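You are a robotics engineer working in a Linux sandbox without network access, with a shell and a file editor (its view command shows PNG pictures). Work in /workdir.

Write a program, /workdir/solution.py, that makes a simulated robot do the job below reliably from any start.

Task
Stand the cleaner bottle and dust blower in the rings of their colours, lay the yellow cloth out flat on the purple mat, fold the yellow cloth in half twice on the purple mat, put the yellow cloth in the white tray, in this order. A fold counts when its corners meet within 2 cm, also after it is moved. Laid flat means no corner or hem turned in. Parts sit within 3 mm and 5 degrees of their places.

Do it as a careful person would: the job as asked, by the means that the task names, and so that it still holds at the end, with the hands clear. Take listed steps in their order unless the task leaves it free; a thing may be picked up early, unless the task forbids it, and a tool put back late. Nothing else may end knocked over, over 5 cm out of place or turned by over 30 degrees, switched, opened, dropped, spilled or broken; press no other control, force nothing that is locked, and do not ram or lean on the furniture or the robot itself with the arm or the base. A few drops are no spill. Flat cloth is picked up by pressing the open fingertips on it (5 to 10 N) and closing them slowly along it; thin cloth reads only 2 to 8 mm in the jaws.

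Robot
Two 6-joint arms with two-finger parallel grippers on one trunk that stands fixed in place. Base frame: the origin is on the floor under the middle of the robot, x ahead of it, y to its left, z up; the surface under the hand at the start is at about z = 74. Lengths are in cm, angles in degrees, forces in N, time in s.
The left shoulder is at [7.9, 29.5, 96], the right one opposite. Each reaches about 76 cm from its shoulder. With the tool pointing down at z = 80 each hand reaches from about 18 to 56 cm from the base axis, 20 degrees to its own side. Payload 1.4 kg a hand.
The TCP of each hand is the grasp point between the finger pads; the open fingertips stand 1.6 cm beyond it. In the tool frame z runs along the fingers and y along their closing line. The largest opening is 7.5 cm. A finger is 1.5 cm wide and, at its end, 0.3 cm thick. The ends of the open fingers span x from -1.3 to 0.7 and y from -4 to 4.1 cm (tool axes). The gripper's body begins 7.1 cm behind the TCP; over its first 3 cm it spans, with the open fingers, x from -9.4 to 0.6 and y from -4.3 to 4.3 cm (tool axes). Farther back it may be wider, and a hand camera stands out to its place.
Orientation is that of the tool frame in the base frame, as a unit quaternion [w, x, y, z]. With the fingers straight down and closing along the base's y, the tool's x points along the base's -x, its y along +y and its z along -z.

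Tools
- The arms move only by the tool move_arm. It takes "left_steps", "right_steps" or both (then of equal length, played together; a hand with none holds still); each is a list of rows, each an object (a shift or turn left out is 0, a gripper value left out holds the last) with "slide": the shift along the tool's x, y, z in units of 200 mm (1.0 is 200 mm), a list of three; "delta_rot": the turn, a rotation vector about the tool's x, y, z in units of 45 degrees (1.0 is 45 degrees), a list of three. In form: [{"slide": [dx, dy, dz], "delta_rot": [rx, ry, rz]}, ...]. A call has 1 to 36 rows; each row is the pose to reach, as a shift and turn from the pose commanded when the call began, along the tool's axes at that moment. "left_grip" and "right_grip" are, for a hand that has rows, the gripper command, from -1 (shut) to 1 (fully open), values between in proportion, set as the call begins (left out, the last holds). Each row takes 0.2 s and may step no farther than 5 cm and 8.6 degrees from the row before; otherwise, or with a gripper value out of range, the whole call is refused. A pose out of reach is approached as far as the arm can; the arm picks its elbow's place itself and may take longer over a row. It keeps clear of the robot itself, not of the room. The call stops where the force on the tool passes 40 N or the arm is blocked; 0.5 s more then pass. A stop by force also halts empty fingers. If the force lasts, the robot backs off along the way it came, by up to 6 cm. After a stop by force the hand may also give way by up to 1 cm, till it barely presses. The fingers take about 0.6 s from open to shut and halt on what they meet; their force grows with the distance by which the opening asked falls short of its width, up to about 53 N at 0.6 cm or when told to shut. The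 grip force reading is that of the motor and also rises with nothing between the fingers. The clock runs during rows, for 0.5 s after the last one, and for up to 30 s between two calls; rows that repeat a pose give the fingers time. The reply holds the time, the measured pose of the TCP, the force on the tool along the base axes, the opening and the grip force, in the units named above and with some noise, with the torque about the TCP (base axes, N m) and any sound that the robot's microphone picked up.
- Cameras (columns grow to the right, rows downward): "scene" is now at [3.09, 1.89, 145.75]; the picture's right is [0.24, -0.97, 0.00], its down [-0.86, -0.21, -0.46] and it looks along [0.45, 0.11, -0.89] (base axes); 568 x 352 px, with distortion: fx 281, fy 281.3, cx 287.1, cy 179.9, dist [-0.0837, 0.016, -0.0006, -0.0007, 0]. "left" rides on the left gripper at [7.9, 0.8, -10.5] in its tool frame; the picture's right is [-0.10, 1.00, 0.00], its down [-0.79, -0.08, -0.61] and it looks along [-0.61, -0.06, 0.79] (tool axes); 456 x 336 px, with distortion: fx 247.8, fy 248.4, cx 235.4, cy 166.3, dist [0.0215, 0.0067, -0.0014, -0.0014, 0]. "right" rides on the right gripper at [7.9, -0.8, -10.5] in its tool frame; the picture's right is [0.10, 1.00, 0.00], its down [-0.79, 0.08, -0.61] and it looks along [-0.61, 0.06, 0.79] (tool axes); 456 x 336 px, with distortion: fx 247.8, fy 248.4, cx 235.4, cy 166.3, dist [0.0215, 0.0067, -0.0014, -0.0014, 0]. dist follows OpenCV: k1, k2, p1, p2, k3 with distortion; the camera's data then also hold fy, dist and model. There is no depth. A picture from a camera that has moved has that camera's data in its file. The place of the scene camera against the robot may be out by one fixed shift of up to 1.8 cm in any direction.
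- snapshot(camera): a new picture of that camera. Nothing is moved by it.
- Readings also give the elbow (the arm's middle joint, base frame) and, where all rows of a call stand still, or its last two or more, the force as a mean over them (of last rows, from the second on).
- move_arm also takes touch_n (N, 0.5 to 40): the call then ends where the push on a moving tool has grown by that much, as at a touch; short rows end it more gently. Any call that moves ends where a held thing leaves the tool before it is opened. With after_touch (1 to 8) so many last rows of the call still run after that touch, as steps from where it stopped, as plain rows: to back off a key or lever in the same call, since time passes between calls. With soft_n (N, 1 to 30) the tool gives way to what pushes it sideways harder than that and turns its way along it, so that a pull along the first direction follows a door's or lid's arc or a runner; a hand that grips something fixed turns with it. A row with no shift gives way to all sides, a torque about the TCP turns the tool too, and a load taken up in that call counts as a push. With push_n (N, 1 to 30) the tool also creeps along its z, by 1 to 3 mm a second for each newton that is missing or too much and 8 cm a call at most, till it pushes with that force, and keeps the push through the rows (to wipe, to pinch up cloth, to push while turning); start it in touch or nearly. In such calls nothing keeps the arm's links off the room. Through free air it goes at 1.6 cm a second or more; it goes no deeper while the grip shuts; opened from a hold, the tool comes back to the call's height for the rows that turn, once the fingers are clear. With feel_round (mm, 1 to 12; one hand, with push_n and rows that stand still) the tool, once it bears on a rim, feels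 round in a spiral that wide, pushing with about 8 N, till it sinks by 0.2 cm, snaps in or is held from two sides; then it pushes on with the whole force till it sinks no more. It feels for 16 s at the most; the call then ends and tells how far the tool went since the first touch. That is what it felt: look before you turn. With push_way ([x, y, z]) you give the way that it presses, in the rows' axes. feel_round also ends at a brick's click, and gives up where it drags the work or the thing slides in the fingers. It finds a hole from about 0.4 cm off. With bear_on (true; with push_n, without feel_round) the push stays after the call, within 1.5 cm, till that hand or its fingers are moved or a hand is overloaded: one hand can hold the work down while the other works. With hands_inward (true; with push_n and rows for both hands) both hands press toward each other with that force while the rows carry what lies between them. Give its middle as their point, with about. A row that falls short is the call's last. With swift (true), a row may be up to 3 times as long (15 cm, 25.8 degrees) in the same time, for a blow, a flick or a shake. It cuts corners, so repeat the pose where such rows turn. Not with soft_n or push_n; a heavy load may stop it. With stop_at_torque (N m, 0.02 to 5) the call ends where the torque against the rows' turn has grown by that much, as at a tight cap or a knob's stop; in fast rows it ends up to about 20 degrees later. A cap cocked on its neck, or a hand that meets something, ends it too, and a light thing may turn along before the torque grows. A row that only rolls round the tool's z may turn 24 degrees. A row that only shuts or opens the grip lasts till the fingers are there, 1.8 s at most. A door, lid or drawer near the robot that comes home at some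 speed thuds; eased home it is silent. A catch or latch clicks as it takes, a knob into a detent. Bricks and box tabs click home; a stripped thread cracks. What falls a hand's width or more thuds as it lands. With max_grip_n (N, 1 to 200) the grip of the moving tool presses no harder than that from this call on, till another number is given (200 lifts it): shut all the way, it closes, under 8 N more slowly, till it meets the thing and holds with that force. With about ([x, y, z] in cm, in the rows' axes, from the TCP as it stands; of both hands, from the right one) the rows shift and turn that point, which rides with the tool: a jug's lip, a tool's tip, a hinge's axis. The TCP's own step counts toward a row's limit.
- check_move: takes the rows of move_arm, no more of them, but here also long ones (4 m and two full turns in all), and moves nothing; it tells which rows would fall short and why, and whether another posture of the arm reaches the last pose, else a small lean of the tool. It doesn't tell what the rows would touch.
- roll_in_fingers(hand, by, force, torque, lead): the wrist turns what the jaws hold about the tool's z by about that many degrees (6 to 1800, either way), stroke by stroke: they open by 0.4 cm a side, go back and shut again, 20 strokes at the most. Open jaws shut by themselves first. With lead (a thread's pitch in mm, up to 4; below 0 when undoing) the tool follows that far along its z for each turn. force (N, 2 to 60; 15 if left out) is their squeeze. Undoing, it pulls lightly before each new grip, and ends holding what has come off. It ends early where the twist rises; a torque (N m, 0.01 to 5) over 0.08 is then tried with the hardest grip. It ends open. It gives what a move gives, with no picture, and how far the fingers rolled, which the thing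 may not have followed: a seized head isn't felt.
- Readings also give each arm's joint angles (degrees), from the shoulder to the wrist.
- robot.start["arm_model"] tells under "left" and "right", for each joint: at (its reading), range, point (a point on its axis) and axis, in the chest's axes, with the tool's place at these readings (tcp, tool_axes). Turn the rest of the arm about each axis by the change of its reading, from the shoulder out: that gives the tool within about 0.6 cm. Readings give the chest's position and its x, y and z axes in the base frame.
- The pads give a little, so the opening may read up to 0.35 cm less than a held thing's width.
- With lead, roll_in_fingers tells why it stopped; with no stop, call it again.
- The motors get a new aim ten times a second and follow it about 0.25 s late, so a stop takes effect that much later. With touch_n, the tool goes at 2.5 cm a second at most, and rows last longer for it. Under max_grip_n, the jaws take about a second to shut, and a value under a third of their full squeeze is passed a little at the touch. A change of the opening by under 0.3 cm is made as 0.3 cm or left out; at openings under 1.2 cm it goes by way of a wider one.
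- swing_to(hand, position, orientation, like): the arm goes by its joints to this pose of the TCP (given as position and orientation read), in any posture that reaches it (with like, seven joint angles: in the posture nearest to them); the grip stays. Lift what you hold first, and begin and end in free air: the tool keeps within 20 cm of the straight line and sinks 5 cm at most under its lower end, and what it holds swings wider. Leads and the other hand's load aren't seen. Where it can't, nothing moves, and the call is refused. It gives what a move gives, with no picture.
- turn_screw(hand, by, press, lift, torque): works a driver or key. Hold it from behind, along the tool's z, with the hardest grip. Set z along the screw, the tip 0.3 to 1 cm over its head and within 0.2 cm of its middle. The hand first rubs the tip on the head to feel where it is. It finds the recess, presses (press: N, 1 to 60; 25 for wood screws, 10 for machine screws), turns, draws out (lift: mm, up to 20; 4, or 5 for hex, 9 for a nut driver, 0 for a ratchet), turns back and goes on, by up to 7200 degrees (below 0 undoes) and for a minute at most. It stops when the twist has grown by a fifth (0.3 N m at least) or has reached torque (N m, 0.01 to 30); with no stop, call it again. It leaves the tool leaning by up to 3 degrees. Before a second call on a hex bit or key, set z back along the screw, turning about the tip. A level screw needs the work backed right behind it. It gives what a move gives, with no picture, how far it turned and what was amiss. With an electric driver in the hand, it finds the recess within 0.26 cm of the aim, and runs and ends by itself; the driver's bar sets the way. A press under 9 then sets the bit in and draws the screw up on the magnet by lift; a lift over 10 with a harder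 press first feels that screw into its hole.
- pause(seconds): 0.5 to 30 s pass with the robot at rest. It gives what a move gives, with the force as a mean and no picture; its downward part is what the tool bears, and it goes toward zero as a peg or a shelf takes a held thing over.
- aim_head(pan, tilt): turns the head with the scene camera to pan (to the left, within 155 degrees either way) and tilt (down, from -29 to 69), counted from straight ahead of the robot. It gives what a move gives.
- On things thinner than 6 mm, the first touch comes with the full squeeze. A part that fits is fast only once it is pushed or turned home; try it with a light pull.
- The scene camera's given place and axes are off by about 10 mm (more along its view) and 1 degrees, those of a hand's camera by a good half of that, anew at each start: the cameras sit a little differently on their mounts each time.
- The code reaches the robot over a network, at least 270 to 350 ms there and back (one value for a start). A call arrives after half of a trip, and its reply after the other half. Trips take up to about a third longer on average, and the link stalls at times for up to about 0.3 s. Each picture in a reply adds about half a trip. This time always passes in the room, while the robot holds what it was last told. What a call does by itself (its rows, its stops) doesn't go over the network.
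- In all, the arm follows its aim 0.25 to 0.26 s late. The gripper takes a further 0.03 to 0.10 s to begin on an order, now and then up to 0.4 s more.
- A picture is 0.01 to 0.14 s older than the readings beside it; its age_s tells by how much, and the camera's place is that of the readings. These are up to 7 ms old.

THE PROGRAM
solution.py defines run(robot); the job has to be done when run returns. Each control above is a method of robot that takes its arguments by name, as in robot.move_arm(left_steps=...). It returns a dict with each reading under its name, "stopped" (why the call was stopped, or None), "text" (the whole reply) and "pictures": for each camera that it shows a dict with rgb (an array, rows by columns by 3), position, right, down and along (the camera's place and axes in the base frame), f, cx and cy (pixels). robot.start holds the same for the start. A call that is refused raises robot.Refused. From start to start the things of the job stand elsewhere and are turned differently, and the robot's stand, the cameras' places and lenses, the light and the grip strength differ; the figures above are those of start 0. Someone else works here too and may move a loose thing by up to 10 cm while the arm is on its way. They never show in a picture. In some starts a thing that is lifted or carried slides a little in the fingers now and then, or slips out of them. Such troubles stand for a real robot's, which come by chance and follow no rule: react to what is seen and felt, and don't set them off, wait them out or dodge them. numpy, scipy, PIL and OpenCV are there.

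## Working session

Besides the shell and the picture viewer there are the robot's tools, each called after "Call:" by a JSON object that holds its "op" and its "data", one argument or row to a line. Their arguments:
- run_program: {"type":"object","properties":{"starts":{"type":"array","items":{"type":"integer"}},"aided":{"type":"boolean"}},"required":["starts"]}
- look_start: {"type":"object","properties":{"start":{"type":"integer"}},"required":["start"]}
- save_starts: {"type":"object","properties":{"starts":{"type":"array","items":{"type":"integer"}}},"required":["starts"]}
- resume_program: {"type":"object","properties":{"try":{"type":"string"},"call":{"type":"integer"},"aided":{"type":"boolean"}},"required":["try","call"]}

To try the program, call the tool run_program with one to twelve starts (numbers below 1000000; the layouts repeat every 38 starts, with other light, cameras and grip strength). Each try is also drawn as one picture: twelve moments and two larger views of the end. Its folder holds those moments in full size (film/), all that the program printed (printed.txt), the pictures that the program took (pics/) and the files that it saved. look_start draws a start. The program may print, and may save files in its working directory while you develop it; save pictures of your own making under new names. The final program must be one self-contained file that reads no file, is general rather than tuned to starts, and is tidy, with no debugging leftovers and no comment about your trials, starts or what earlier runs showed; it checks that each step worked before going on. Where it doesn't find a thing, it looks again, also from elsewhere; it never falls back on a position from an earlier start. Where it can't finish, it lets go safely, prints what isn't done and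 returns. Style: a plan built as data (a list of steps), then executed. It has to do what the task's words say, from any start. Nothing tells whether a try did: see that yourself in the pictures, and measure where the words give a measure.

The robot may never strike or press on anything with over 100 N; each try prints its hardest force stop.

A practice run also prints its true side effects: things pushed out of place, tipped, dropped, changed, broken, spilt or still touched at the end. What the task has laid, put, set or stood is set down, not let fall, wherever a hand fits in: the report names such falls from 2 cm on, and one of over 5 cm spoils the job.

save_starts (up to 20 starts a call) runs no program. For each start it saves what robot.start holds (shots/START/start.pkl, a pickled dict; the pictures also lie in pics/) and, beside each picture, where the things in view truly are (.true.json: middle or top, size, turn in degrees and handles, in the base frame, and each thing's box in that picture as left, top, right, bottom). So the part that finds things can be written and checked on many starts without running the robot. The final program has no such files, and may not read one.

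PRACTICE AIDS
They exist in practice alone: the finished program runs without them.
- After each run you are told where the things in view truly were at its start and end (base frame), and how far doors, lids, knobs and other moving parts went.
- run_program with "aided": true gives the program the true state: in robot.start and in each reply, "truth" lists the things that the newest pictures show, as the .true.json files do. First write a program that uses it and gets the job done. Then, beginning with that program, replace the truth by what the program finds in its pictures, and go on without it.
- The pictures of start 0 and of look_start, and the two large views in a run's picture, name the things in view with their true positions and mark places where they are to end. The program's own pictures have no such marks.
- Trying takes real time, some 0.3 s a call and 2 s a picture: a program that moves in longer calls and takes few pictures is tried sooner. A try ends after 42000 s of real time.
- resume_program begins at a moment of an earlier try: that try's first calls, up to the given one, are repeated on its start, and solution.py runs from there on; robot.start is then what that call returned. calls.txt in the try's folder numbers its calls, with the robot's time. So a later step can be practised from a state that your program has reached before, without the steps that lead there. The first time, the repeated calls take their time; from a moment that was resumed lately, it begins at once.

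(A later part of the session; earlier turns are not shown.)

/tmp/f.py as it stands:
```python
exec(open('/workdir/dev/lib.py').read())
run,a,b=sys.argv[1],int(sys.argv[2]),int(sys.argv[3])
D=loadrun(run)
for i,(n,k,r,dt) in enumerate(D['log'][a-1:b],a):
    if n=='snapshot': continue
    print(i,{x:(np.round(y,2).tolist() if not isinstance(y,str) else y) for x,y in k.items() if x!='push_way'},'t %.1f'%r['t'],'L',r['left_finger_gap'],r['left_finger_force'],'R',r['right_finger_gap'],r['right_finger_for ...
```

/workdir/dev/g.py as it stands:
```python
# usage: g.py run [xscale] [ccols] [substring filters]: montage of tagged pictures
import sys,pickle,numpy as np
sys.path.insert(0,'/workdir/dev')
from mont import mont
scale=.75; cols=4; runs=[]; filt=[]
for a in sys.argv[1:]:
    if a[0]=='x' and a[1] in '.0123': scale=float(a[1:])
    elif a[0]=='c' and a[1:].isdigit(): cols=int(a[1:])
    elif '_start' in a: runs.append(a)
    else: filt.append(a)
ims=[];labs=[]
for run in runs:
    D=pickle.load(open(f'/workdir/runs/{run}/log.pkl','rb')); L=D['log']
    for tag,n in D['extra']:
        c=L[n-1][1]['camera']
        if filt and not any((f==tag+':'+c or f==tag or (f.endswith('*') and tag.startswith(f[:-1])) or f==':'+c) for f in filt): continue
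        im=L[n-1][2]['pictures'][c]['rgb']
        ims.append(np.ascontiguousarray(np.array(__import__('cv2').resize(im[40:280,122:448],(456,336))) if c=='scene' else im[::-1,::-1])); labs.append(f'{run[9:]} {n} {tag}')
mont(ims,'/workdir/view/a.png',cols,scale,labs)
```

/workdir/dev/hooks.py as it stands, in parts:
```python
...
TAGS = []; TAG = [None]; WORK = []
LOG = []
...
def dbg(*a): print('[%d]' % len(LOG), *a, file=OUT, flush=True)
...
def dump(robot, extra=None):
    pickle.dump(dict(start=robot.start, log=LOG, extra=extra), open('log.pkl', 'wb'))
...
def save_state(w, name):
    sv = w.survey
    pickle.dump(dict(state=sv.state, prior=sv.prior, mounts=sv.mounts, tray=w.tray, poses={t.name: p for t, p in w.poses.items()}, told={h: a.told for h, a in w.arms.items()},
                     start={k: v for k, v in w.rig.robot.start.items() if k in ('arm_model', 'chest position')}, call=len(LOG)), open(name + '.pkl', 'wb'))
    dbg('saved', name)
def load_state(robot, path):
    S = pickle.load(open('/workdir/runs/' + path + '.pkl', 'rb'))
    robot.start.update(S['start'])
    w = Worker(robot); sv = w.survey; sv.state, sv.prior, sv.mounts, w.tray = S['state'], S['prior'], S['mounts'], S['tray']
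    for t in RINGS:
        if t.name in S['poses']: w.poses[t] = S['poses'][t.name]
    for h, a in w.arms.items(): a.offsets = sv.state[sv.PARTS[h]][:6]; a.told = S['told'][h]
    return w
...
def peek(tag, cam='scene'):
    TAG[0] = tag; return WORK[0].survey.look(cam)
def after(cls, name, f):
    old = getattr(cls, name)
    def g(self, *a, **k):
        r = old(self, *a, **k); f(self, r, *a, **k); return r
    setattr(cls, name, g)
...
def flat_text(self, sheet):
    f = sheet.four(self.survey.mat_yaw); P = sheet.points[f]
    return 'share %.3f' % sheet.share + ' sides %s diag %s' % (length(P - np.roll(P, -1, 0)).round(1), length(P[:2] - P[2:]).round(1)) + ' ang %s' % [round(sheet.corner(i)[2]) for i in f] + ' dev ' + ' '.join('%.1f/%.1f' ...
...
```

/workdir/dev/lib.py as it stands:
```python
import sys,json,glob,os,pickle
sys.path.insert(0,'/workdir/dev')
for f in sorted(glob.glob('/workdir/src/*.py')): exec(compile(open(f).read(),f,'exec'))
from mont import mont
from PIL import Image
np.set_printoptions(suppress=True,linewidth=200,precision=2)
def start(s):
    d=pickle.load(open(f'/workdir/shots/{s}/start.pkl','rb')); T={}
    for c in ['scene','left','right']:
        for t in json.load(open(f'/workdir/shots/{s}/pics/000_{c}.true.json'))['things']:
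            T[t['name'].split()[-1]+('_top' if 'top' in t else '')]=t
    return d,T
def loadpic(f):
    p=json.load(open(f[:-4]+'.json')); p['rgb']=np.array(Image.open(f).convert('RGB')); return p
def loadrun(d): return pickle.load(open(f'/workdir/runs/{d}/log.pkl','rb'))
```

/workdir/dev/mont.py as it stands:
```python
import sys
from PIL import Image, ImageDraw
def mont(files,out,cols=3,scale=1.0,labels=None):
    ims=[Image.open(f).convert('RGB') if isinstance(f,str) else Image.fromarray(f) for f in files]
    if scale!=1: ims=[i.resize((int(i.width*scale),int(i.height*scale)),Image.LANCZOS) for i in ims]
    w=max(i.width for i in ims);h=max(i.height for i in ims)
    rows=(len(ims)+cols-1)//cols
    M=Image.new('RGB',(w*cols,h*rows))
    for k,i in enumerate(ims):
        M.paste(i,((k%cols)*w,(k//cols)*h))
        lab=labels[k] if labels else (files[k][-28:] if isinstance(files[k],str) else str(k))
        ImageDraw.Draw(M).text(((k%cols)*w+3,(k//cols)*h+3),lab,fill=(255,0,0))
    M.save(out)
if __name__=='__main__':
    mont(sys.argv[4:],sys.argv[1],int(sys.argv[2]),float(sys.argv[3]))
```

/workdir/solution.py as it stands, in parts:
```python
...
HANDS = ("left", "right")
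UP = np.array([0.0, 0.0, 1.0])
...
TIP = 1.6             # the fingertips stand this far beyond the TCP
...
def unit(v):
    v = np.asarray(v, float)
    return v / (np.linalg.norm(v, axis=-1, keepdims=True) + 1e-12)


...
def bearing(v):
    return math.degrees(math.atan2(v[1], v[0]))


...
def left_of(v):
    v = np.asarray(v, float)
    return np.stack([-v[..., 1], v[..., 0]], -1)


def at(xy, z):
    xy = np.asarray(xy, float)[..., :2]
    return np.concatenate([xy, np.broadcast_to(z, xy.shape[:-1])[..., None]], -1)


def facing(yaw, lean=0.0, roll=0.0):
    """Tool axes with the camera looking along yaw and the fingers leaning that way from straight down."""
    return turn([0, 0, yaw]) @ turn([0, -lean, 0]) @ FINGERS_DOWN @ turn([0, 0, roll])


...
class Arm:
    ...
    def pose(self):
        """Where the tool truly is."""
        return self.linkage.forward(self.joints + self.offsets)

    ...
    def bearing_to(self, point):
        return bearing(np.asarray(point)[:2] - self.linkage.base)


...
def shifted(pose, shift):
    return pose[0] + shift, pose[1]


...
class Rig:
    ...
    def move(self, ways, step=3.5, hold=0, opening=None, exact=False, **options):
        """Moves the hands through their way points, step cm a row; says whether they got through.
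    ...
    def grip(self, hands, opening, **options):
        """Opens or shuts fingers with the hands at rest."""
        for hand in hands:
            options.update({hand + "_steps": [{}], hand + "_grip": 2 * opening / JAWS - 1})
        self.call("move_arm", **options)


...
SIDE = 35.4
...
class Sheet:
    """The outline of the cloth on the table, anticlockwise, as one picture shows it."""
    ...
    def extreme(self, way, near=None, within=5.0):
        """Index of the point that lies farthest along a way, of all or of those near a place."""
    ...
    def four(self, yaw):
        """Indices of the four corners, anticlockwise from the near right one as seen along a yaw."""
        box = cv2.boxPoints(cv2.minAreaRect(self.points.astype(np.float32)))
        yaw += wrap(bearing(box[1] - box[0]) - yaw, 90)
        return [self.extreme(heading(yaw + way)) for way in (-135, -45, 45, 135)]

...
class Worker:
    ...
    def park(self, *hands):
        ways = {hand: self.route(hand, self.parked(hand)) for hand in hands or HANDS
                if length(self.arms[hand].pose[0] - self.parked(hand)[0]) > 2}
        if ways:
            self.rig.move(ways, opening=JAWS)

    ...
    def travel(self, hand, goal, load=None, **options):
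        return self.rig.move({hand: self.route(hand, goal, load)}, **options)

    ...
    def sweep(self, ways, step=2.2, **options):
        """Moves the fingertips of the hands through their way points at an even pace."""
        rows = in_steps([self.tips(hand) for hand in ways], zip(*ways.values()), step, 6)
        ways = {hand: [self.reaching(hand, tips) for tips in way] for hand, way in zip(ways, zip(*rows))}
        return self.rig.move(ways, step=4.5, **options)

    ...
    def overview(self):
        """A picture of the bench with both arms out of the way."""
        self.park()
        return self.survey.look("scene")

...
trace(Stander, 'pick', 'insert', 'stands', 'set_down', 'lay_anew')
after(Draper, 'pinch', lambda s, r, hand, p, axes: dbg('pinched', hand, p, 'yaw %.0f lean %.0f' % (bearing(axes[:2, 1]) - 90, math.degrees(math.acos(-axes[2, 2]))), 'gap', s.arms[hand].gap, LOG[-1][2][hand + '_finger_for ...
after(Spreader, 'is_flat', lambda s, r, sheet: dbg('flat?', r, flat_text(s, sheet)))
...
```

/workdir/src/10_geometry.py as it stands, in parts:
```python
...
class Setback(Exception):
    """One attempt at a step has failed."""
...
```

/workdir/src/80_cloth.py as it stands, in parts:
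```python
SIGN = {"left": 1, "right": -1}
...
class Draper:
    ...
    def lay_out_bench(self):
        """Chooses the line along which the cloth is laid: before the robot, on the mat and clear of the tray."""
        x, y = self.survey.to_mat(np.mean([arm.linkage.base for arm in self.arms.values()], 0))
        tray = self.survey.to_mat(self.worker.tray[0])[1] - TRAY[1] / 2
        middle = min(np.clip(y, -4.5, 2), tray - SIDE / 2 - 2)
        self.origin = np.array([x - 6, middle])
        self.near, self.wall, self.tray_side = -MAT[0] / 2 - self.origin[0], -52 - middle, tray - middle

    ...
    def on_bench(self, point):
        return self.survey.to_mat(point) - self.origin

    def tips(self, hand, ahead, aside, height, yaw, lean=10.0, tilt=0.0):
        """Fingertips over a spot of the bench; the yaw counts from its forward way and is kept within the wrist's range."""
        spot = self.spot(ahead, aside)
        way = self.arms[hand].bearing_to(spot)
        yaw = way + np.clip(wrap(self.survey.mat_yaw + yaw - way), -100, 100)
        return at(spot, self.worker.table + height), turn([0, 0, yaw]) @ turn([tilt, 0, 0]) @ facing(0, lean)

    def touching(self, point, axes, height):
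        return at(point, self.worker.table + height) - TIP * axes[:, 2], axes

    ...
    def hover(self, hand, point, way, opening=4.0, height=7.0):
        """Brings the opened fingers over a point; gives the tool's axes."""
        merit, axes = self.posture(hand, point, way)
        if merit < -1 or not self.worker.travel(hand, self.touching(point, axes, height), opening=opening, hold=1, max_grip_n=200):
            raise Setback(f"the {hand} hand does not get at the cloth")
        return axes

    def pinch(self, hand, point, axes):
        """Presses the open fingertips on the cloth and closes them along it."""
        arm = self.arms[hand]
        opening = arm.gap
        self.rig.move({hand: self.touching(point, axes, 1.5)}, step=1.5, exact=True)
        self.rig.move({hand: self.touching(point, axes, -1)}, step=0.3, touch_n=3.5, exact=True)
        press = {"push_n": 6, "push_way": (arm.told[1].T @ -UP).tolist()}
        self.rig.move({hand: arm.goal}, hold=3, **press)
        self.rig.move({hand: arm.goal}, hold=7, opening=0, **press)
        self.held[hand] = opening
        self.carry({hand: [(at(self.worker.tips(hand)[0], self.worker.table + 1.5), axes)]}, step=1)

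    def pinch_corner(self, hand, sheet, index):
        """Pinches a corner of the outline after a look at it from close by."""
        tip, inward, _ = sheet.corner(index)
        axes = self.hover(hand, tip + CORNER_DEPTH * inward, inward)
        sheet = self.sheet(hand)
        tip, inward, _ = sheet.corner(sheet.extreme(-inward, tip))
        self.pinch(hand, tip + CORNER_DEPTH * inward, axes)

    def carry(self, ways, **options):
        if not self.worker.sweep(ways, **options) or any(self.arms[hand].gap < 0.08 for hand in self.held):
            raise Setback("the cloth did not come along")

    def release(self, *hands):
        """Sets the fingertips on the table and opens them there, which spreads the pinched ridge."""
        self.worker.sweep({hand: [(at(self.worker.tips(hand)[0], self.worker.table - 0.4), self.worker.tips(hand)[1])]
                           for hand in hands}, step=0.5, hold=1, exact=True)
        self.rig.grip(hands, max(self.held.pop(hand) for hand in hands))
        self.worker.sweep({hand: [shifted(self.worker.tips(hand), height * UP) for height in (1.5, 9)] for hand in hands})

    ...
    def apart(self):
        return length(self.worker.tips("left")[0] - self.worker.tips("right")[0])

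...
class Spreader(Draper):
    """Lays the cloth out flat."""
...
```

View /workdir/view/a.png

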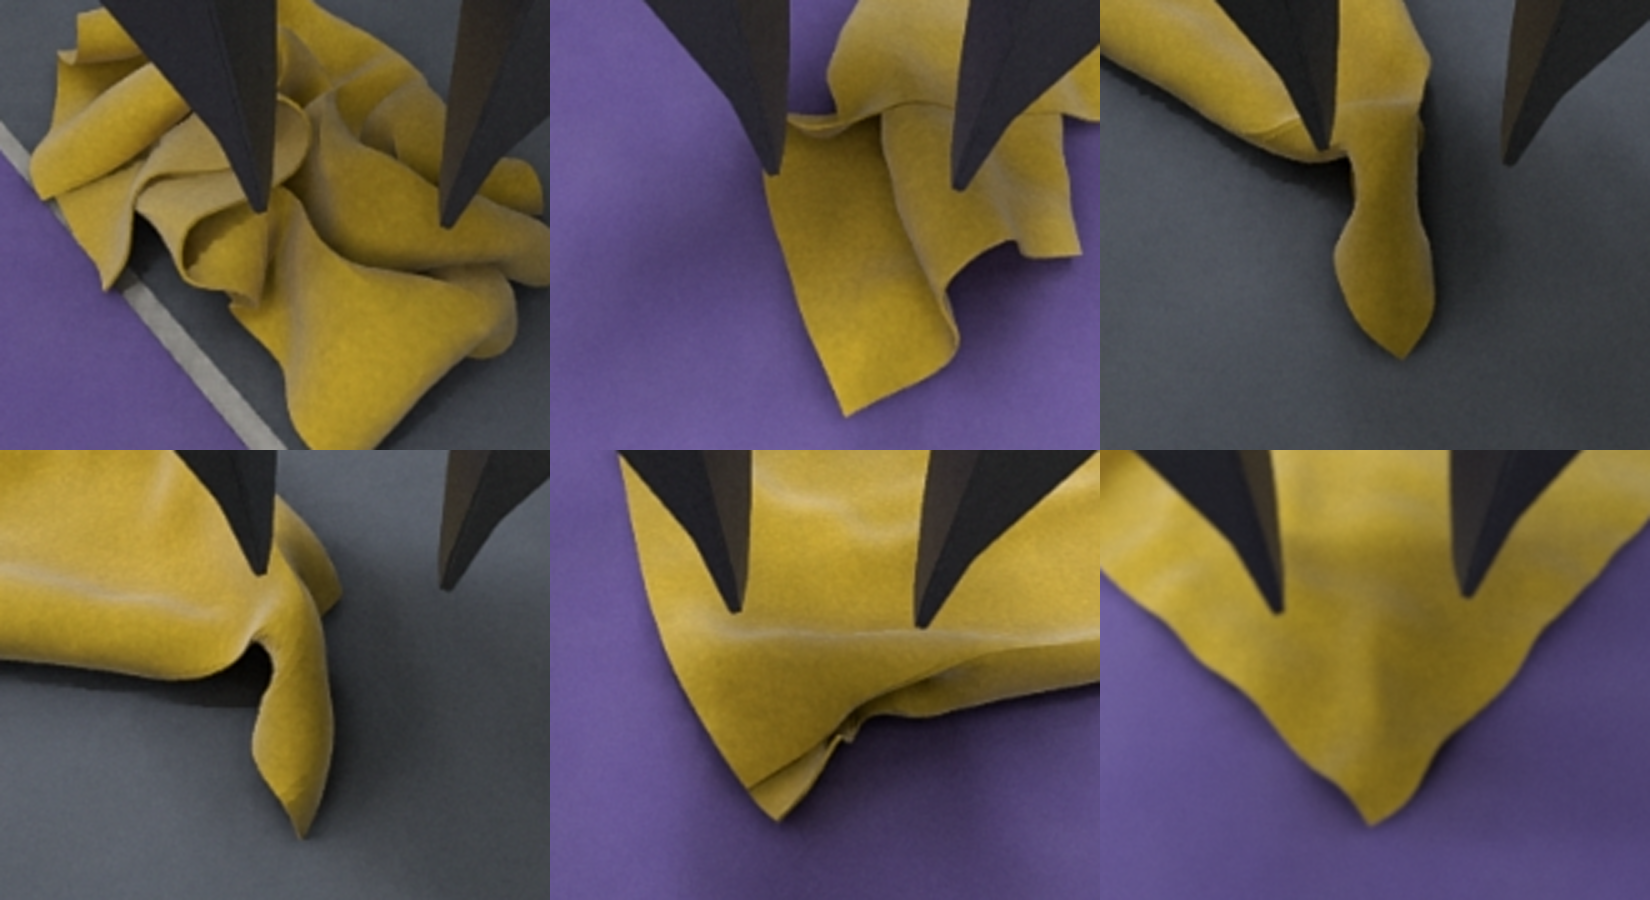

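```bash
cd /workdir && python - <<'EOF'
s=open('src/80_cloth.py').read()
old=s[s.index('    def pinch(self, hand, point, axes):'):s.index('    def pinch_corner(')]
new='''    def height(self, hand):
        position, axes = self.arms[hand].pose
        return position[2] + TIP * axes[2, 2] - self.worker.table

    def pressing(self, hand, force=6):
        return {"push_n": force, "push_way": (self.arms[hand].told[1].T @ -UP).tolist()}

    def press(self, hand, point, axes, force=6):
        """Sets the fingertips down on a point until they bear on it."""
        arm = self.arms[hand]
        self.rig.move({hand: self.touching(point, axes, 2.2)}, step=2, exact=True)
        self.rig.move({hand: self.touching(point, axes, 0.5)}, step=0.8, exact=True)
        for _ in range(4):
            before = self.height(hand)
            self.rig.move({hand: arm.goal}, hold=3, **self.pressing(hand, force))
            if before - self.height(hand) < 0.35:
                return

    def pinch(self, hand, point, axes, shut=0.0):
        """Presses the open fingertips on the cloth and closes them along it."""
        arm = self.arms[hand]
        opening = arm.gap
        self.press(hand, point, axes)
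        self.rig.move({hand: arm.goal}, hold=7, opening=shut, **self.pressing(hand))
        self.held[hand] = opening
        self.carry({hand: [(at(self.worker.tips(hand)[0], self.worker.table + 1.5), axes)]}, step=1)

'''
open('src/80_cloth.py','w').write(s.replace(old,new))
EOF
cat > dev/x.py <<'EOF'
after(Draper, 'pinch', lambda s, r, hand, p, axes, *a, **k: dbg('pinched', hand, p, 'yaw %.0f lean %.0f' % (bearing(axes[:2, 1]) - 90, math.degrees(math.acos(-axes[2, 2]))), 'gap', s.arms[hand].gap, LOG[-1][2][hand + '_finger_force']))
after(Draper, 'press', lambda s, r, hand, p, *a, **k: dbg('pressed', hand, 'h %.2f' % s.height(hand), 'off', (s.arms[hand].pose[0] + TIP * s.arms[hand].pose[1][:, 2])[:2] - p[:2], s.arms[hand].force))
def resumed(robot, state):
    w = load_state(robot, state); WORK.extend([w, 1])
    for a in w.arms.values(): a.told = a.read; a.adrift = True
    d = Spreader(w); d.lay_out_bench()
    for h, a in w.arms.items():
        if a.gap < 1: d.held[h] = 4
    w.rig.move({h: a.goal for h, a in w.arms.items()})
    return w, d
def run_number(): return int(os.getcwd().split('/')[-1].split('_')[0])
def report(d, tag):
    w = d.worker; w.park(); TAG[0] = tag; sheet = Sheet(w.overview(), w.survey); dbg(tag, flat_text(d, sheet)); return sheet
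def close_corner(d, h, tip, inward):
    s = d.sheet(h); return s.points[s.extreme(-inward, tip)]
def slide(d, spots, shift, force=5, opening=2.0, lean=None, step=1.0):
    w = d.worker; way = bearing(shift)
    for h, p in spots.items():
        axes = facing(d.arms[h].bearing_to(p), 8 if lean is None else lean)
        w.travel(h, d.touching(p, axes, 5), opening=opening); d.press(h, p, axes, force)
    t0 = {h: w.tips(h)[0] for h in spots}
    w.rig.move({h: shifted(d.arms[h].goal, at(shift, 0)) for h in spots}, step=step, hold=1, **d.pressing(h, force))
    dbg('slid', {h: (w.tips(h)[0] - t0[h], d.arms[h].force) for h in spots})
    w.sweep({h: [shifted(w.tips(h), z * UP) for z in (1.5, 9)] for h in spots})
EOF
cat > dev/e13.py <<'EOF'
def exp_lay(robot, depth, inset, opening):
    w, d = resumed(robot, '018_start0/stood')
    d.release('right'); sheet = report(d, 'before')
    P = sheet.points[sheet.four(w.survey.mat_yaw)]; u = unit(P[3] - P[0]); n = -left_of(u)
    for h, c, s in (('left', P[3], -1), ('right', P[0], 1)):
        p = c + depth * n + s * inset * u; axes = facing(bearing(s * u), 5)
        w.travel(h, d.touching(p, axes, 7), opening=opening, hold=1)
        c2 = close_corner(d, h, c, unit(n + s * u)); dbg('close', c2 - c)
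        d.pinch(h, c2 + depth * n + s * inset * u, axes); peek('held', h)
    D = SIDE - 2 * inset; dbg('apart', d.apart())
    def pair(st, **k): d.carry({h: [d.tips(h, x, s * sp / 2, z, -s * 90, 8) for x, z, sp in st] for h, s in SIGN.items()}, **k)
    pair([(45, 20, D - .5), (60, 39, D), (68, 39, D)], hold=4); peek('hang'); peek('hang', 'left'); peek('hang', 'right'); dbg('forces', [a.force for a in d.arms.values()])
    pair([(67, 34, D), (40, 6, D), (32, 2.5, D), (31, 2, D - .4)]); peek('laid', 'left'); peek('laid', 'right')
    d.release(*HANDS); peek('freed', 'left'); peek('freed', 'right')
    sheet = report(d, 'lay2'); save_state(w, 'lay2')
    P = sheet.points[sheet.four(w.survey.mat_yaw)]; u = unit(P[2] - P[1]); n = -left_of(u)
    slide(d, {'left': P[2] - 3 * u - 4 * n, 'right': P[1] + 3 * u - 4 * n}, 7 * n, lean=25); peek('slid', 'left'); peek('slid', 'right')
    sheet = report(d, 'slid'); save_state(w, 'slid')
def fold_test(robot, opening, shift):
    w, d = resumed(robot, '015_start0/flat')
    sheet = report(d, 'before'); P = sheet.points[sheet.four(w.survey.mat_yaw)]
    for h, (a, b) in zip(HANDS, ((P[2], P[3]), (P[0], P[1]))):
        n = left_of(unit(b - a)); p = (a + b) / 2 + 1.3 * n
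        axes = d.hover(h, p, n, 3.5, 15); peek('hem', h)
        d.pinch(h, p, axes)
    D = d.apart() + .5
    def pair(st, **k): d.carry({h: [d.tips(h, x, s * sp / 2, z, -s * 88, 10, s * t) for x, z, sp, t in st] for h, s in SIGN.items()}, **k)
    x0 = d.on_bench(p)[0]
    pair([(x0, 10, D, 0), (x0 + 4, 21, D, 10), (57, 20, D, 20)], hold=4); peek('hang1'); peek('hang1', 'left')
    pair([(55, 16, D, 30), (42, 4, D, 35), (34, 1.5, D, 40), (33, .8, D - .5, 40)], step=2)
    w.rig.grip(HANDS, 2.5); d.held.clear()
    w.sweep({h: [shifted(w.tips(h), v) for v in ([-2, 0, .5], [-4, 0, 9])] for h in HANDS}); peek('f1', 'left'); peek('f1', 'right')
    sheet = report(d, 'fold1'); save_state(w, 'fold1')
    P = sheet.points[sheet.four(w.survey.mat_yaw)]; c = P.mean(0); n = unit(P[1] + P[2] - P[0] - P[3])
    d.pinch('left', c + shift * n, d.hover('left', c + shift * n, n, opening)); peek('two', 'left')
    x, y = d.on_bench(c + shift * n)
    d.carry({'left': [d.tips('left', x, y, 10, 0), d.tips('left', x, y - 3, 22, 0), d.tips('left', x, y - 13, 21, 0)]}, hold=3); peek('hang2')
    d.carry({'left': [d.tips('left', x, y - 12, 17, 0), d.tips('left', x, y + 2, 4, 0, 10, -30), d.tips('left', x, y + 9, 1, 0, 10, -40)]}, step=2)
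    w.rig.grip(['left'], 3); d.held.clear()
    w.sweep({'left': [shifted(w.tips('left'), v) for v in ([0, 2, .5], [0, 4, 9])]}); peek('f2', 'left')
    report(d, 'fold2'); save_state(w, 'fold2')
def run(robot):
    dbg('t', robot.start['t'], os.getcwd(), time.time())
    try:
        if robot.start['right_finger_gap'] < 1: exp_lay(robot, 1.9, 1.2, 3.2)
        else: fold_test(robot, 7, 0)
    except (Trouble, Setback) as e:
        dbg('TROUBLE', e); peek('trouble')
    finally:
        dump(robot, TAGS); dbg('end', time.time())
EOF
cat > dev/b.sh <<'EOF'
#!/bin/bash
cd /workdir; cat src/*.py dev/hooks.py dev/x.py dev/$1.py > solution.py; python -m py_compile solution.py && echo built
EOF
chmod +x dev/b.sh; dev/b.sh e13; ls runs/015_start0; sed -n '122,126p' runs/018_start0/calls.txt; tail -3 runs/015_start0/calls.txt
```

```text
built
calls.txt
dbg.txt
film
film.png
flat.pkl
fold1.pkl
log.pkl
pics
printed.txt
solution.py
122 256.3 s move_arm
123 258.3 s move_arm
124 262.4 s move_arm
125 262.7 s snapshot
126 266.9 s move_arm
208 384.6 s snapshot
209 388.4 s move_arm
210 388.8 s snapshot
```

Call:
{"op": "resume_program", "data": {
  "try": "018_start0",
  "call": 124,
  "aided": true
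}}

```text
start 0: the program ran to its end; ended at 310 s after 24 calls; force stops 0; side effects: clean cloth is still touched; picture: runs/019_start0/film.png
truly, at the start (base frame, cm): blue screen cleaner bottle middle [42.9, 16.1, 81.2], turned -69.0 degrees; red dust blower middle [60.9, 7.5, 80.4], turned 2.0 degrees; yellow cloth middle [43.9, -23.8, 75.8], its own corners [[37.6, -19.3, 74.1], [36.0, -30.8, 74.1], [51.3, -24.1, 74.1], [43.5, -15.6, 74.5]], 25% lying open; purple mat top [54.6, 8.6, 74.0], turned -90.0 degrees; white tray top [36.8, 46.9, 74.4], turned -90.0 degrees; white tray middle [40.6, 46.9, 75.8], turned -90.0 degrees
truly, at the end (base frame, cm): red dust blower middle [53.1, 42.1, 80.8], turned 39.0 degrees; yellow cloth middle [53.9, 9.4, 74.4], its own corners [[38.5, 26.3, 75.1], [60.7, 21.3, 74.4], [61.6, -8.5, 74.7], [40.3, -7.7, 75.0]], 74% lying open; purple mat top [54.6, 8.6, 74.0], turned -90.0 degrees; white tray top [36.8, 46.9, 74.4], turned -90.0 degrees; white tray middle [40.6, 46.9, 75.8], turned -90.0 degrees
```

Call:
{"op": "resume_program", "data": {
  "try": "015_start0",
  "call": 179,
  "aided": true
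}}

```text
start 0: the program ran to its end; ended at 424 s after 43 calls; force stops 0; side effects: none; picture: runs/020_start0/film.png
truly, at the start (base frame, cm): blue screen cleaner bottle middle [42.9, 16.1, 81.2], turned -69.0 degrees; red dust blower middle [60.9, 7.5, 80.4], turned 2.0 degrees; yellow cloth middle [43.9, -23.8, 75.8], its own corners [[37.6, -19.3, 74.1], [36.0, -30.8, 74.1], [51.3, -24.1, 74.1], [43.5, -15.6, 74.5]], 25% lying open; purple mat top [54.6, 8.6, 74.0], turned -90.0 degrees; white tray top [36.8, 46.9, 74.4], turned -90.0 degrees; white tray middle [40.6, 46.9, 75.8], turned -90.0 degrees
truly, at the end (base frame, cm): blue screen cleaner bottle middle [53.1, 52.0, 81.6], turned -22.0 degrees; red dust blower middle [53.0, 42.0, 80.8], turned 39.0 degrees; yellow cloth middle [42.3, 6.8, 75.4], its own corners [[48.5, -2.2, 74.9], [51.9, -3.4, 74.4], [50.7, -0.7, 74.7], [47.5, 3.7, 74.1]], 25% lying open; purple mat top [54.6, 8.6, 74.0], turned -90.0 degrees; white tray top [36.8, 46.9, 74.4], turned -90.0 degrees; white tray middle [40.6, 46.9, 75.8], turned -90.0 degrees
```

```bash
cd /workdir; cut -c1-220 runs/019_start0/dbg.txt runs/020_start0/dbg.txt; python dev/g.py 020_start0 x.8 c4
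```

```text
[0] t 262.4 /workdir/runs/019_start0 1798816031.922631
[6]   <before> t=273 open 0.77 top 2.3 (35.9 26.3 0.1) (60.7 21.0 0.5) (60.3 -8.8 0.6) (39.2 -8.5 1.2) sides [25.4 29.8 21.1 35. ]
[6] before share 0.779 sides [27.6 30.6 26.5 34.7] diag [39.9 44.7] ang [104, 93, 158, 99] dev -1.8/0.6 -3.6/0.8 -1.4/0.0 -1.3/0.0
[8] close [ 0.42 -0.06]
[12] pressed left h 0.06 off [-0.06  0.  ] [-0.47 -0.5   8.88]
[14] pinched left [38.44 25.16] yaw -84 lean 5 gap 0.23 7.3
[17] close [-0.82  0.89]
[21] pressed right h -0.15 off [ 0.07 -0.01] [0.42 0.41 7.98]
[23]    STOPPED stopped in row 2 (right hand): the held thing left the tool; the commanded pose is now the measured one
[23] TROUBLE the cloth did not come along
[24]   <trouble> t=309 open 0.74 top 2.3 (37.6 26.2 1.1) (59.7 21.0 0.4) (60.3 -8.8 0.7) (39.0 -7.8 1.0) sides [22.8 29.8 21.3 34. ]
[24] end 1798816146.820991
[0] t 336.2 /workdir/runs/020_start0 1798816785.4056406
[2]   <before> t=337 open 0.94 top 2.8 (60.4 -9.1 0.1) (27.2 -14.6 0.2) (25.8 16.5 0.4) (58.9 23.2 1.8) sides [33.6 31.2 33.9 32.4]
[2] before share 0.954 sides [34.7 33.1 33.8 32.1] diag [49.3 45.2] ang [103, 116, 88, 85] dev -1.8/0.0 -0.5/0.4 -2.2/0.0 -0.7/1.9
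[8] pressed left h 0.07 off [ 0.05 -0.07] [-1.95  0.61  8.03]
[10] pinched left [43.23 19.31] yaw -80 lean 8 gap 0.2 52.1
[16] pressed right h -0.23 off [-0.03 -0.09] [-1.69 -0.85  8.21]
[18] pinched right [ 45.12 -10.68] yaw -262 lean 8 gap 0.16 53.0
[20]   <hang1> t=375 open 0.12 top 21.3 (55.0 -13.1 5.8) (55.6 -12.2 2.0) (56.2 22.4 4.2) (58.6 20.3 5.9) sides [ 3.9 34.8  3.6 33.7]
[21]    margin left -0.7 at [33.21 19.02 74.82]
[21]    margin right -1.0 at [ 32.89 -11.04  74.82]
[23]    margin left -2.1 at [31.21 19.02 75.32]
[23]    margin right -2.2 at [ 30.89 -11.04  75.32]
[28]   <fold1> t=390 open 0.52 top 2.9 (46.9 -14.0 0.1) (50.8 -12.3 0.9) (48.6 22.9 0.1) (47.4 21.2 1.6) sides [ 4.2 35.3  2.6 35.2]
[28] fold1 share 0.513 sides [17.9 34.9 17.  34.2] diag [38.6 38.9] ang [96, 104, 99, 97] dev -1.8/0.0 -0.6/0.0 -0.6/0.0 -0.3/0.9
[28] saved fold1
[32] pressed left h 0.25 off [0.06 0.04] [-1.82  0.9   5.88]
[34] pinched left [41.09  4.93] yaw 3 lean 8 gap 0.48 8.7
[37]   <hang2> t=412 open 0.10 top 22.5 (48.4 -12.1 5.8) (49.4 -8.3 2.9) (48.1 -5.2 5.8) (45.4 -4.3 7.9) sides [4.9 4.4 3.5 8.5]
[43]   <fold2> t=424 open 0.25 top 5.0 (47.4 -2.5 0.9) (50.7 -3.7 0.4) (49.6 -1.0 0.7) (46.4 3.4 0.1) sides [3.6 3.  5.5 6. ]
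[43] fold2 share 0.238 sides [14.  18.8 16.6 17.8] diag [22.8 24.8] ang [104, 102, 114, 92] dev -0.6/0.0 -0.9/0.3 -1.4/0.0 -0.7/0.7
[43] saved fold2
[43] end 1798816983.3204226
```

View /workdir/view/a.png

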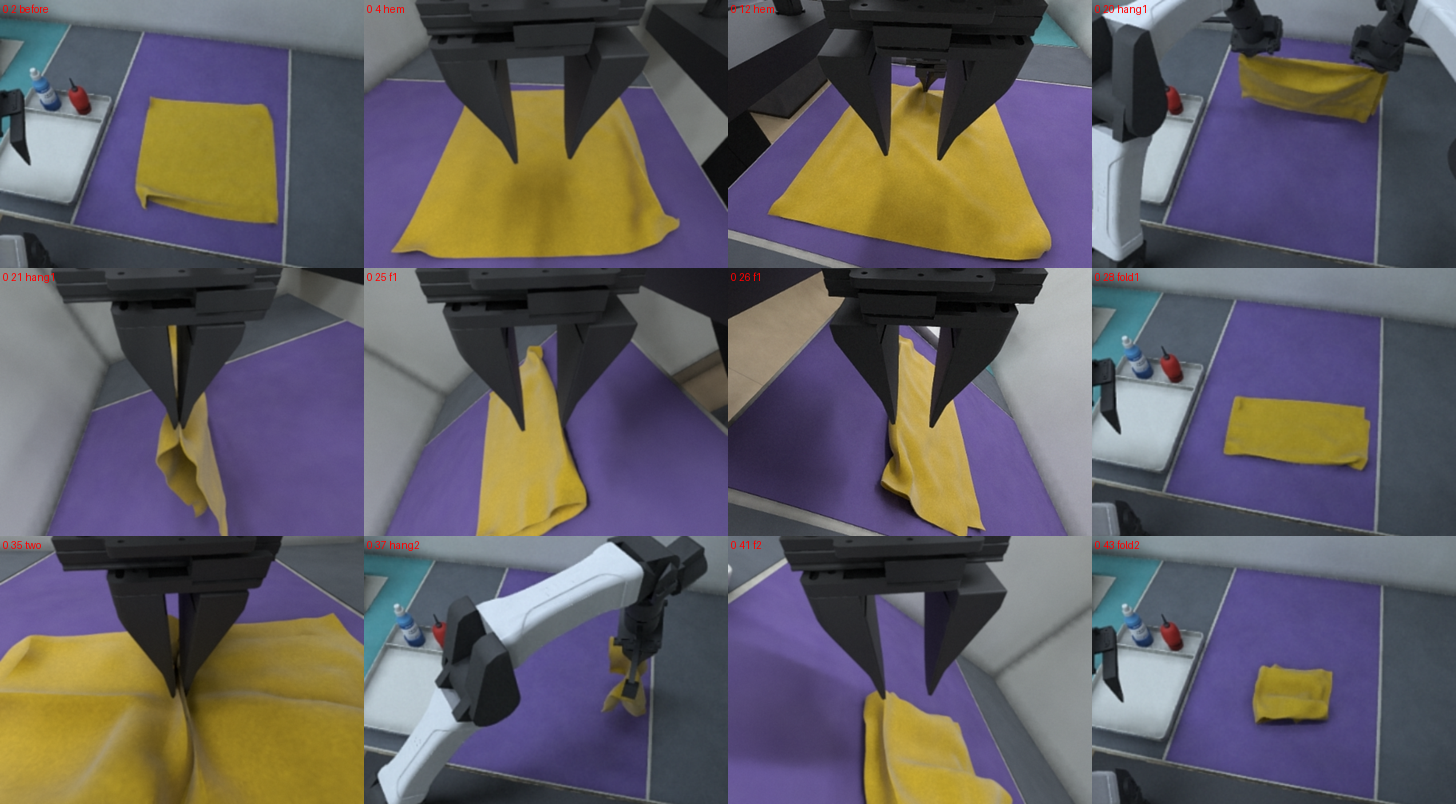

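```bash
cd /workdir && python dev/g.py 019_start0 x1 c3; python /tmp/f.py 019_start0 9 23
```

```text
9 {'left_steps': 3} t 279.4 L 3.2 0.1 R 7.46 0.0 zR 100.18 [0.8, -0.1, 0.1] 
10 {'left_steps': 3} t 280.9 L 3.2 0.1 R 7.46 0.1 zR 100.18 [-0.2, 0.2, -0.2] 
11 {'push_n': 6, 'left_steps': 4} t 282.5 L 3.2 0.1 R 7.46 0.1 zR 100.18 [0.6, -0.2, 0.3] 
12 {'push_n': 6, 'left_steps': 4} t 284.1 L 3.2 0.0 R 7.46 0.0 zR 100.18 [0.2, -0.6, 0.1] 
13 {'push_n': 6, 'left_steps': 8, 'left_grip': -1.0} t 291.3 L 0.25 8.8 R 7.46 0.1 zR 100.19 [0.6, 1.2, 0.5] 
14 {'left_steps': 2} t 292.6 L 0.23 7.3 R 7.46 0.0 zR 100.19 [0.2, -0.3, 0.2] 
16 {'right_steps': 17, 'right_grip': -0.15} t 297.3 L 0.23 7.4 R 3.19 0.0 zR 83.13 [-2.6, -2.3, -0.4] 
18 {'right_steps': 3} t 299.2 L 0.23 7.7 R 3.19 0.0 zR 78.52 [-1.4, -1.7, 0.9] 
19 {'right_steps': 3} t 300.7 L 0.23 7.7 R 3.19 0.1 zR 76.69 [-2.1, -1.5, 0.3] 
20 {'push_n': 6, 'right_steps': 4} t 302.4 L 0.23 7.3 R 3.19 0.0 zR 76.04 [0.4, 0.0, 7.8] 
21 {'push_n': 6, 'right_steps': 4} t 304.0 L 0.23 7.1 R 3.18 0.0 zR 76.05 [0.7, 0.4, 8.8] 
22 {'push_n': 6, 'right_steps': 8, 'right_grip': -1.0} t 307.3 L 0.23 7.2 R 0.0 41.1 zR 76.01 [-0.1, 0.1, 7.1] 
23 {'right_steps': 2} t 309.1 L 0.23 7.8 R 0.0 40.4 zR 77.23 [1.5, 0.5, -0.7] stopped in row 2 (right hand): the held 
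```

View /workdir/view/a.png

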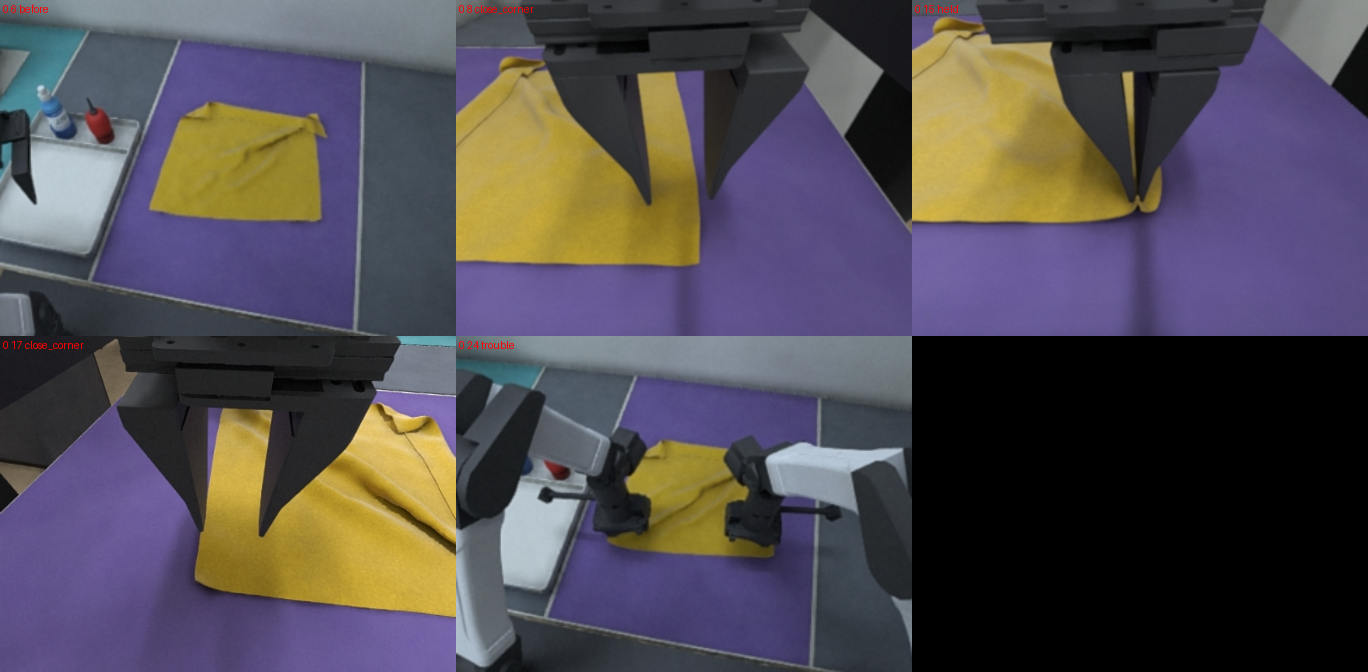

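```bash
cd /workdir && cat >> dev/x.py <<'EOF'
def corner_c(d, h, c, n, inward, depth, inset, opening, lean=5):
    "n: from the held hem into the cloth; inward: along the held hem"
    w = d.worker
    for k in range(3):
        axes = facing(bearing(inward), lean)
        w.travel(h, d.touching(c + depth * n + inset * inward, axes, 7), opening=opening, hold=1)
        c2 = close_corner(d, h, c, unit(n + inward)); dbg('close', c2 - c); c = c2
        try:
            d.pinch(h, c + depth * n + inset * inward, axes); peek('held', h); return inset
        except Setback:
            dbg('empty', opening); peek('empty', h); d.held.pop(h); w.rig.grip([h], 4); opening += .8; depth += .4; inset += .3
    raise Setback('no pinch')
EOF
python - <<'EOF'
s=open('/workdir/dev/e13.py').read()
a=s.index("    for h, c, s in (('left', P[3], -1)"); b=s.index("    def pair(st")
s=s[:a]+'''    D = SIDE - sum(corner_c(d, h, c, n, s * u, depth, inset, opening) for h, c, s in (('left', P[3], -1), ('right', P[0], 1)))
    dbg('apart', d.apart(), D)
'''+s[b:]
open('/workdir/dev/e13.py','w').write(s)
EOF
dev/b.sh e13
```

```text
built
```

Call:
{"op": "resume_program", "data": {
  "try": "018_start0",
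  "call": 124,
  "aided": true
}}

```text
start 0: the program ran to its end; ended at 380 s after 63 calls; force stops 0; side effects: none; picture: runs/021_start0/film.png
truly, at the start (base frame, cm): blue screen cleaner bottle middle [42.9, 16.1, 81.2], turned -69.0 degrees; red dust blower middle [60.9, 7.5, 80.4], turned 2.0 degrees; yellow cloth middle [43.9, -23.8, 75.8], its own corners [[37.6, -19.3, 74.1], [36.0, -30.8, 74.1], [51.3, -24.1, 74.1], [43.5, -15.6, 74.5]], 25% lying open; purple mat top [54.6, 8.6, 74.0], turned -90.0 degrees; white tray top [36.8, 46.9, 74.4], turned -90.0 degrees; white tray middle [40.6, 46.9, 75.8], turned -90.0 degrees
truly, at the end (base frame, cm): blue screen cleaner bottle middle [53.0, 51.9, 81.6], turned -22.0 degrees; red dust blower middle [53.1, 42.1, 80.8], turned 39.0 degrees; yellow cloth middle [50.3, 3.4, 74.2], its own corners [[34.6, 22.9, 74.1], [69.8, 18.7, 74.2], [66.7, -15.0, 74.5], [31.7, -12.5, 74.8]], 98% lying open; purple mat top [54.6, 8.6, 74.0], turned -90.0 degrees; white tray top [36.8, 46.9, 74.4], turned -90.0 degrees; white tray middle [40.6, 46.9, 75.8], turned -90.0 degrees
```

```bash
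cd /workdir; cut -c1-220 runs/021_start0/dbg.txt; python dev/g.py 021_start0 x.7 c5
```

```text
[0] t 262.4 /workdir/runs/021_start0 1798817234.4541078
[6]   <before> t=273 open 0.77 top 2.3 (35.9 26.3 0.1) (60.7 21.0 0.5) (60.3 -8.8 0.6) (39.2 -8.5 1.2) sides [25.4 29.8 21.1 35. ]
[6] before share 0.779 sides [27.6 30.7 26.5 34.7] diag [39.9 44.7] ang [104, 93, 158, 99] dev -1.8/0.6 -3.6/0.8 -1.4/0.0 -1.3/0.0
[8] close [ 0.27 -0.21]
[12] pressed left h 0.07 off [-0.03 -0.05] [-0.61 -0.35  8.39]
[14] pinched left [38.3  25.01] yaw -84 lean 5 gap 0.2 8.1
[17] close [-0.83  1.07]
[21] pressed right h -0.15 off [0.03 0.03] [1.07 1.23 8.3 ]
[23] empty 3.2
[27] close [ 0.14 -0.07]
[31] pressed right h -0.14 off [-0.06  0.03] [1.63 2.01 8.44]
[33] pinched right [41.05 -5.58] yaw -264 lean 5 gap 0.23 53.1
[34] apart 30.693484284555975 32.699999999999996
[36]   <hang> t=330 open 0.14 top 39.7 (66.2 21.5 37.9) (72.6 18.3 7.3) (72.3 -15.7 8.8) (66.9 -13.1 36.6) sides [31.4 34.  28.4 34.6]
[38] forces [array([ 2.93, -1.49,  1.66]), array([-3.8 , -0.6 , -2.18])]
[48]   <lay2> t=352 open 0.97 top 1.4 (28.1 21.8 0.1) (63.2 19.8 0.2) (62.0 -15.5 0.4) (28.8 -13.5 0.5) sides [35.1 35.3 33.2 35.3]
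[48] lay2 share 0.976 sides [32.6 35.  34.6 35.1] diag [47.3 49.8] ang [105, 95, 98, 92] dev -0.6/0.0 -0.6/0.0 -0.3/0.0 -0.7/0.0
[48] saved lay2
[52] pressed left h 0.25 off [-0.12 -0.03] [-1.98  0.77  6.47]
[57] pressed right h -0.15 off [-0.05 -0.02] [-2.73 -0.76  7.69]
[58]    REACH right hand row 6 (row 6: the arm is stretched; short by 0.2 cm and 1.0 degrees)
[58] slid {'left': (array([ 5.71, -0.36,  0.04]), array([-7.5, -0.9,  6. ])), 'right': (array([5.05, 0.01, 0.19]), array([-3.9,  0.3, 15.7]))}
[63]   <slid> t=379 open 0.98 top 1.1 (33.7 22.8 0.1) (68.8 18.3 0.2) (65.4 -15.4 0.5) (30.4 -12.5 0.8) sides [35.4 33.8 35.1 35.5]
[63] slid share 0.984 sides [34.3 33.3 35.  35.3] diag [48.6 48.9] ang [105, 97, 96, 96] dev -0.8/0.0 -0.2/0.5 -0.6/0.0 -0.7/0.0
[63] saved slid
[63] end 1798817488.9494503
```

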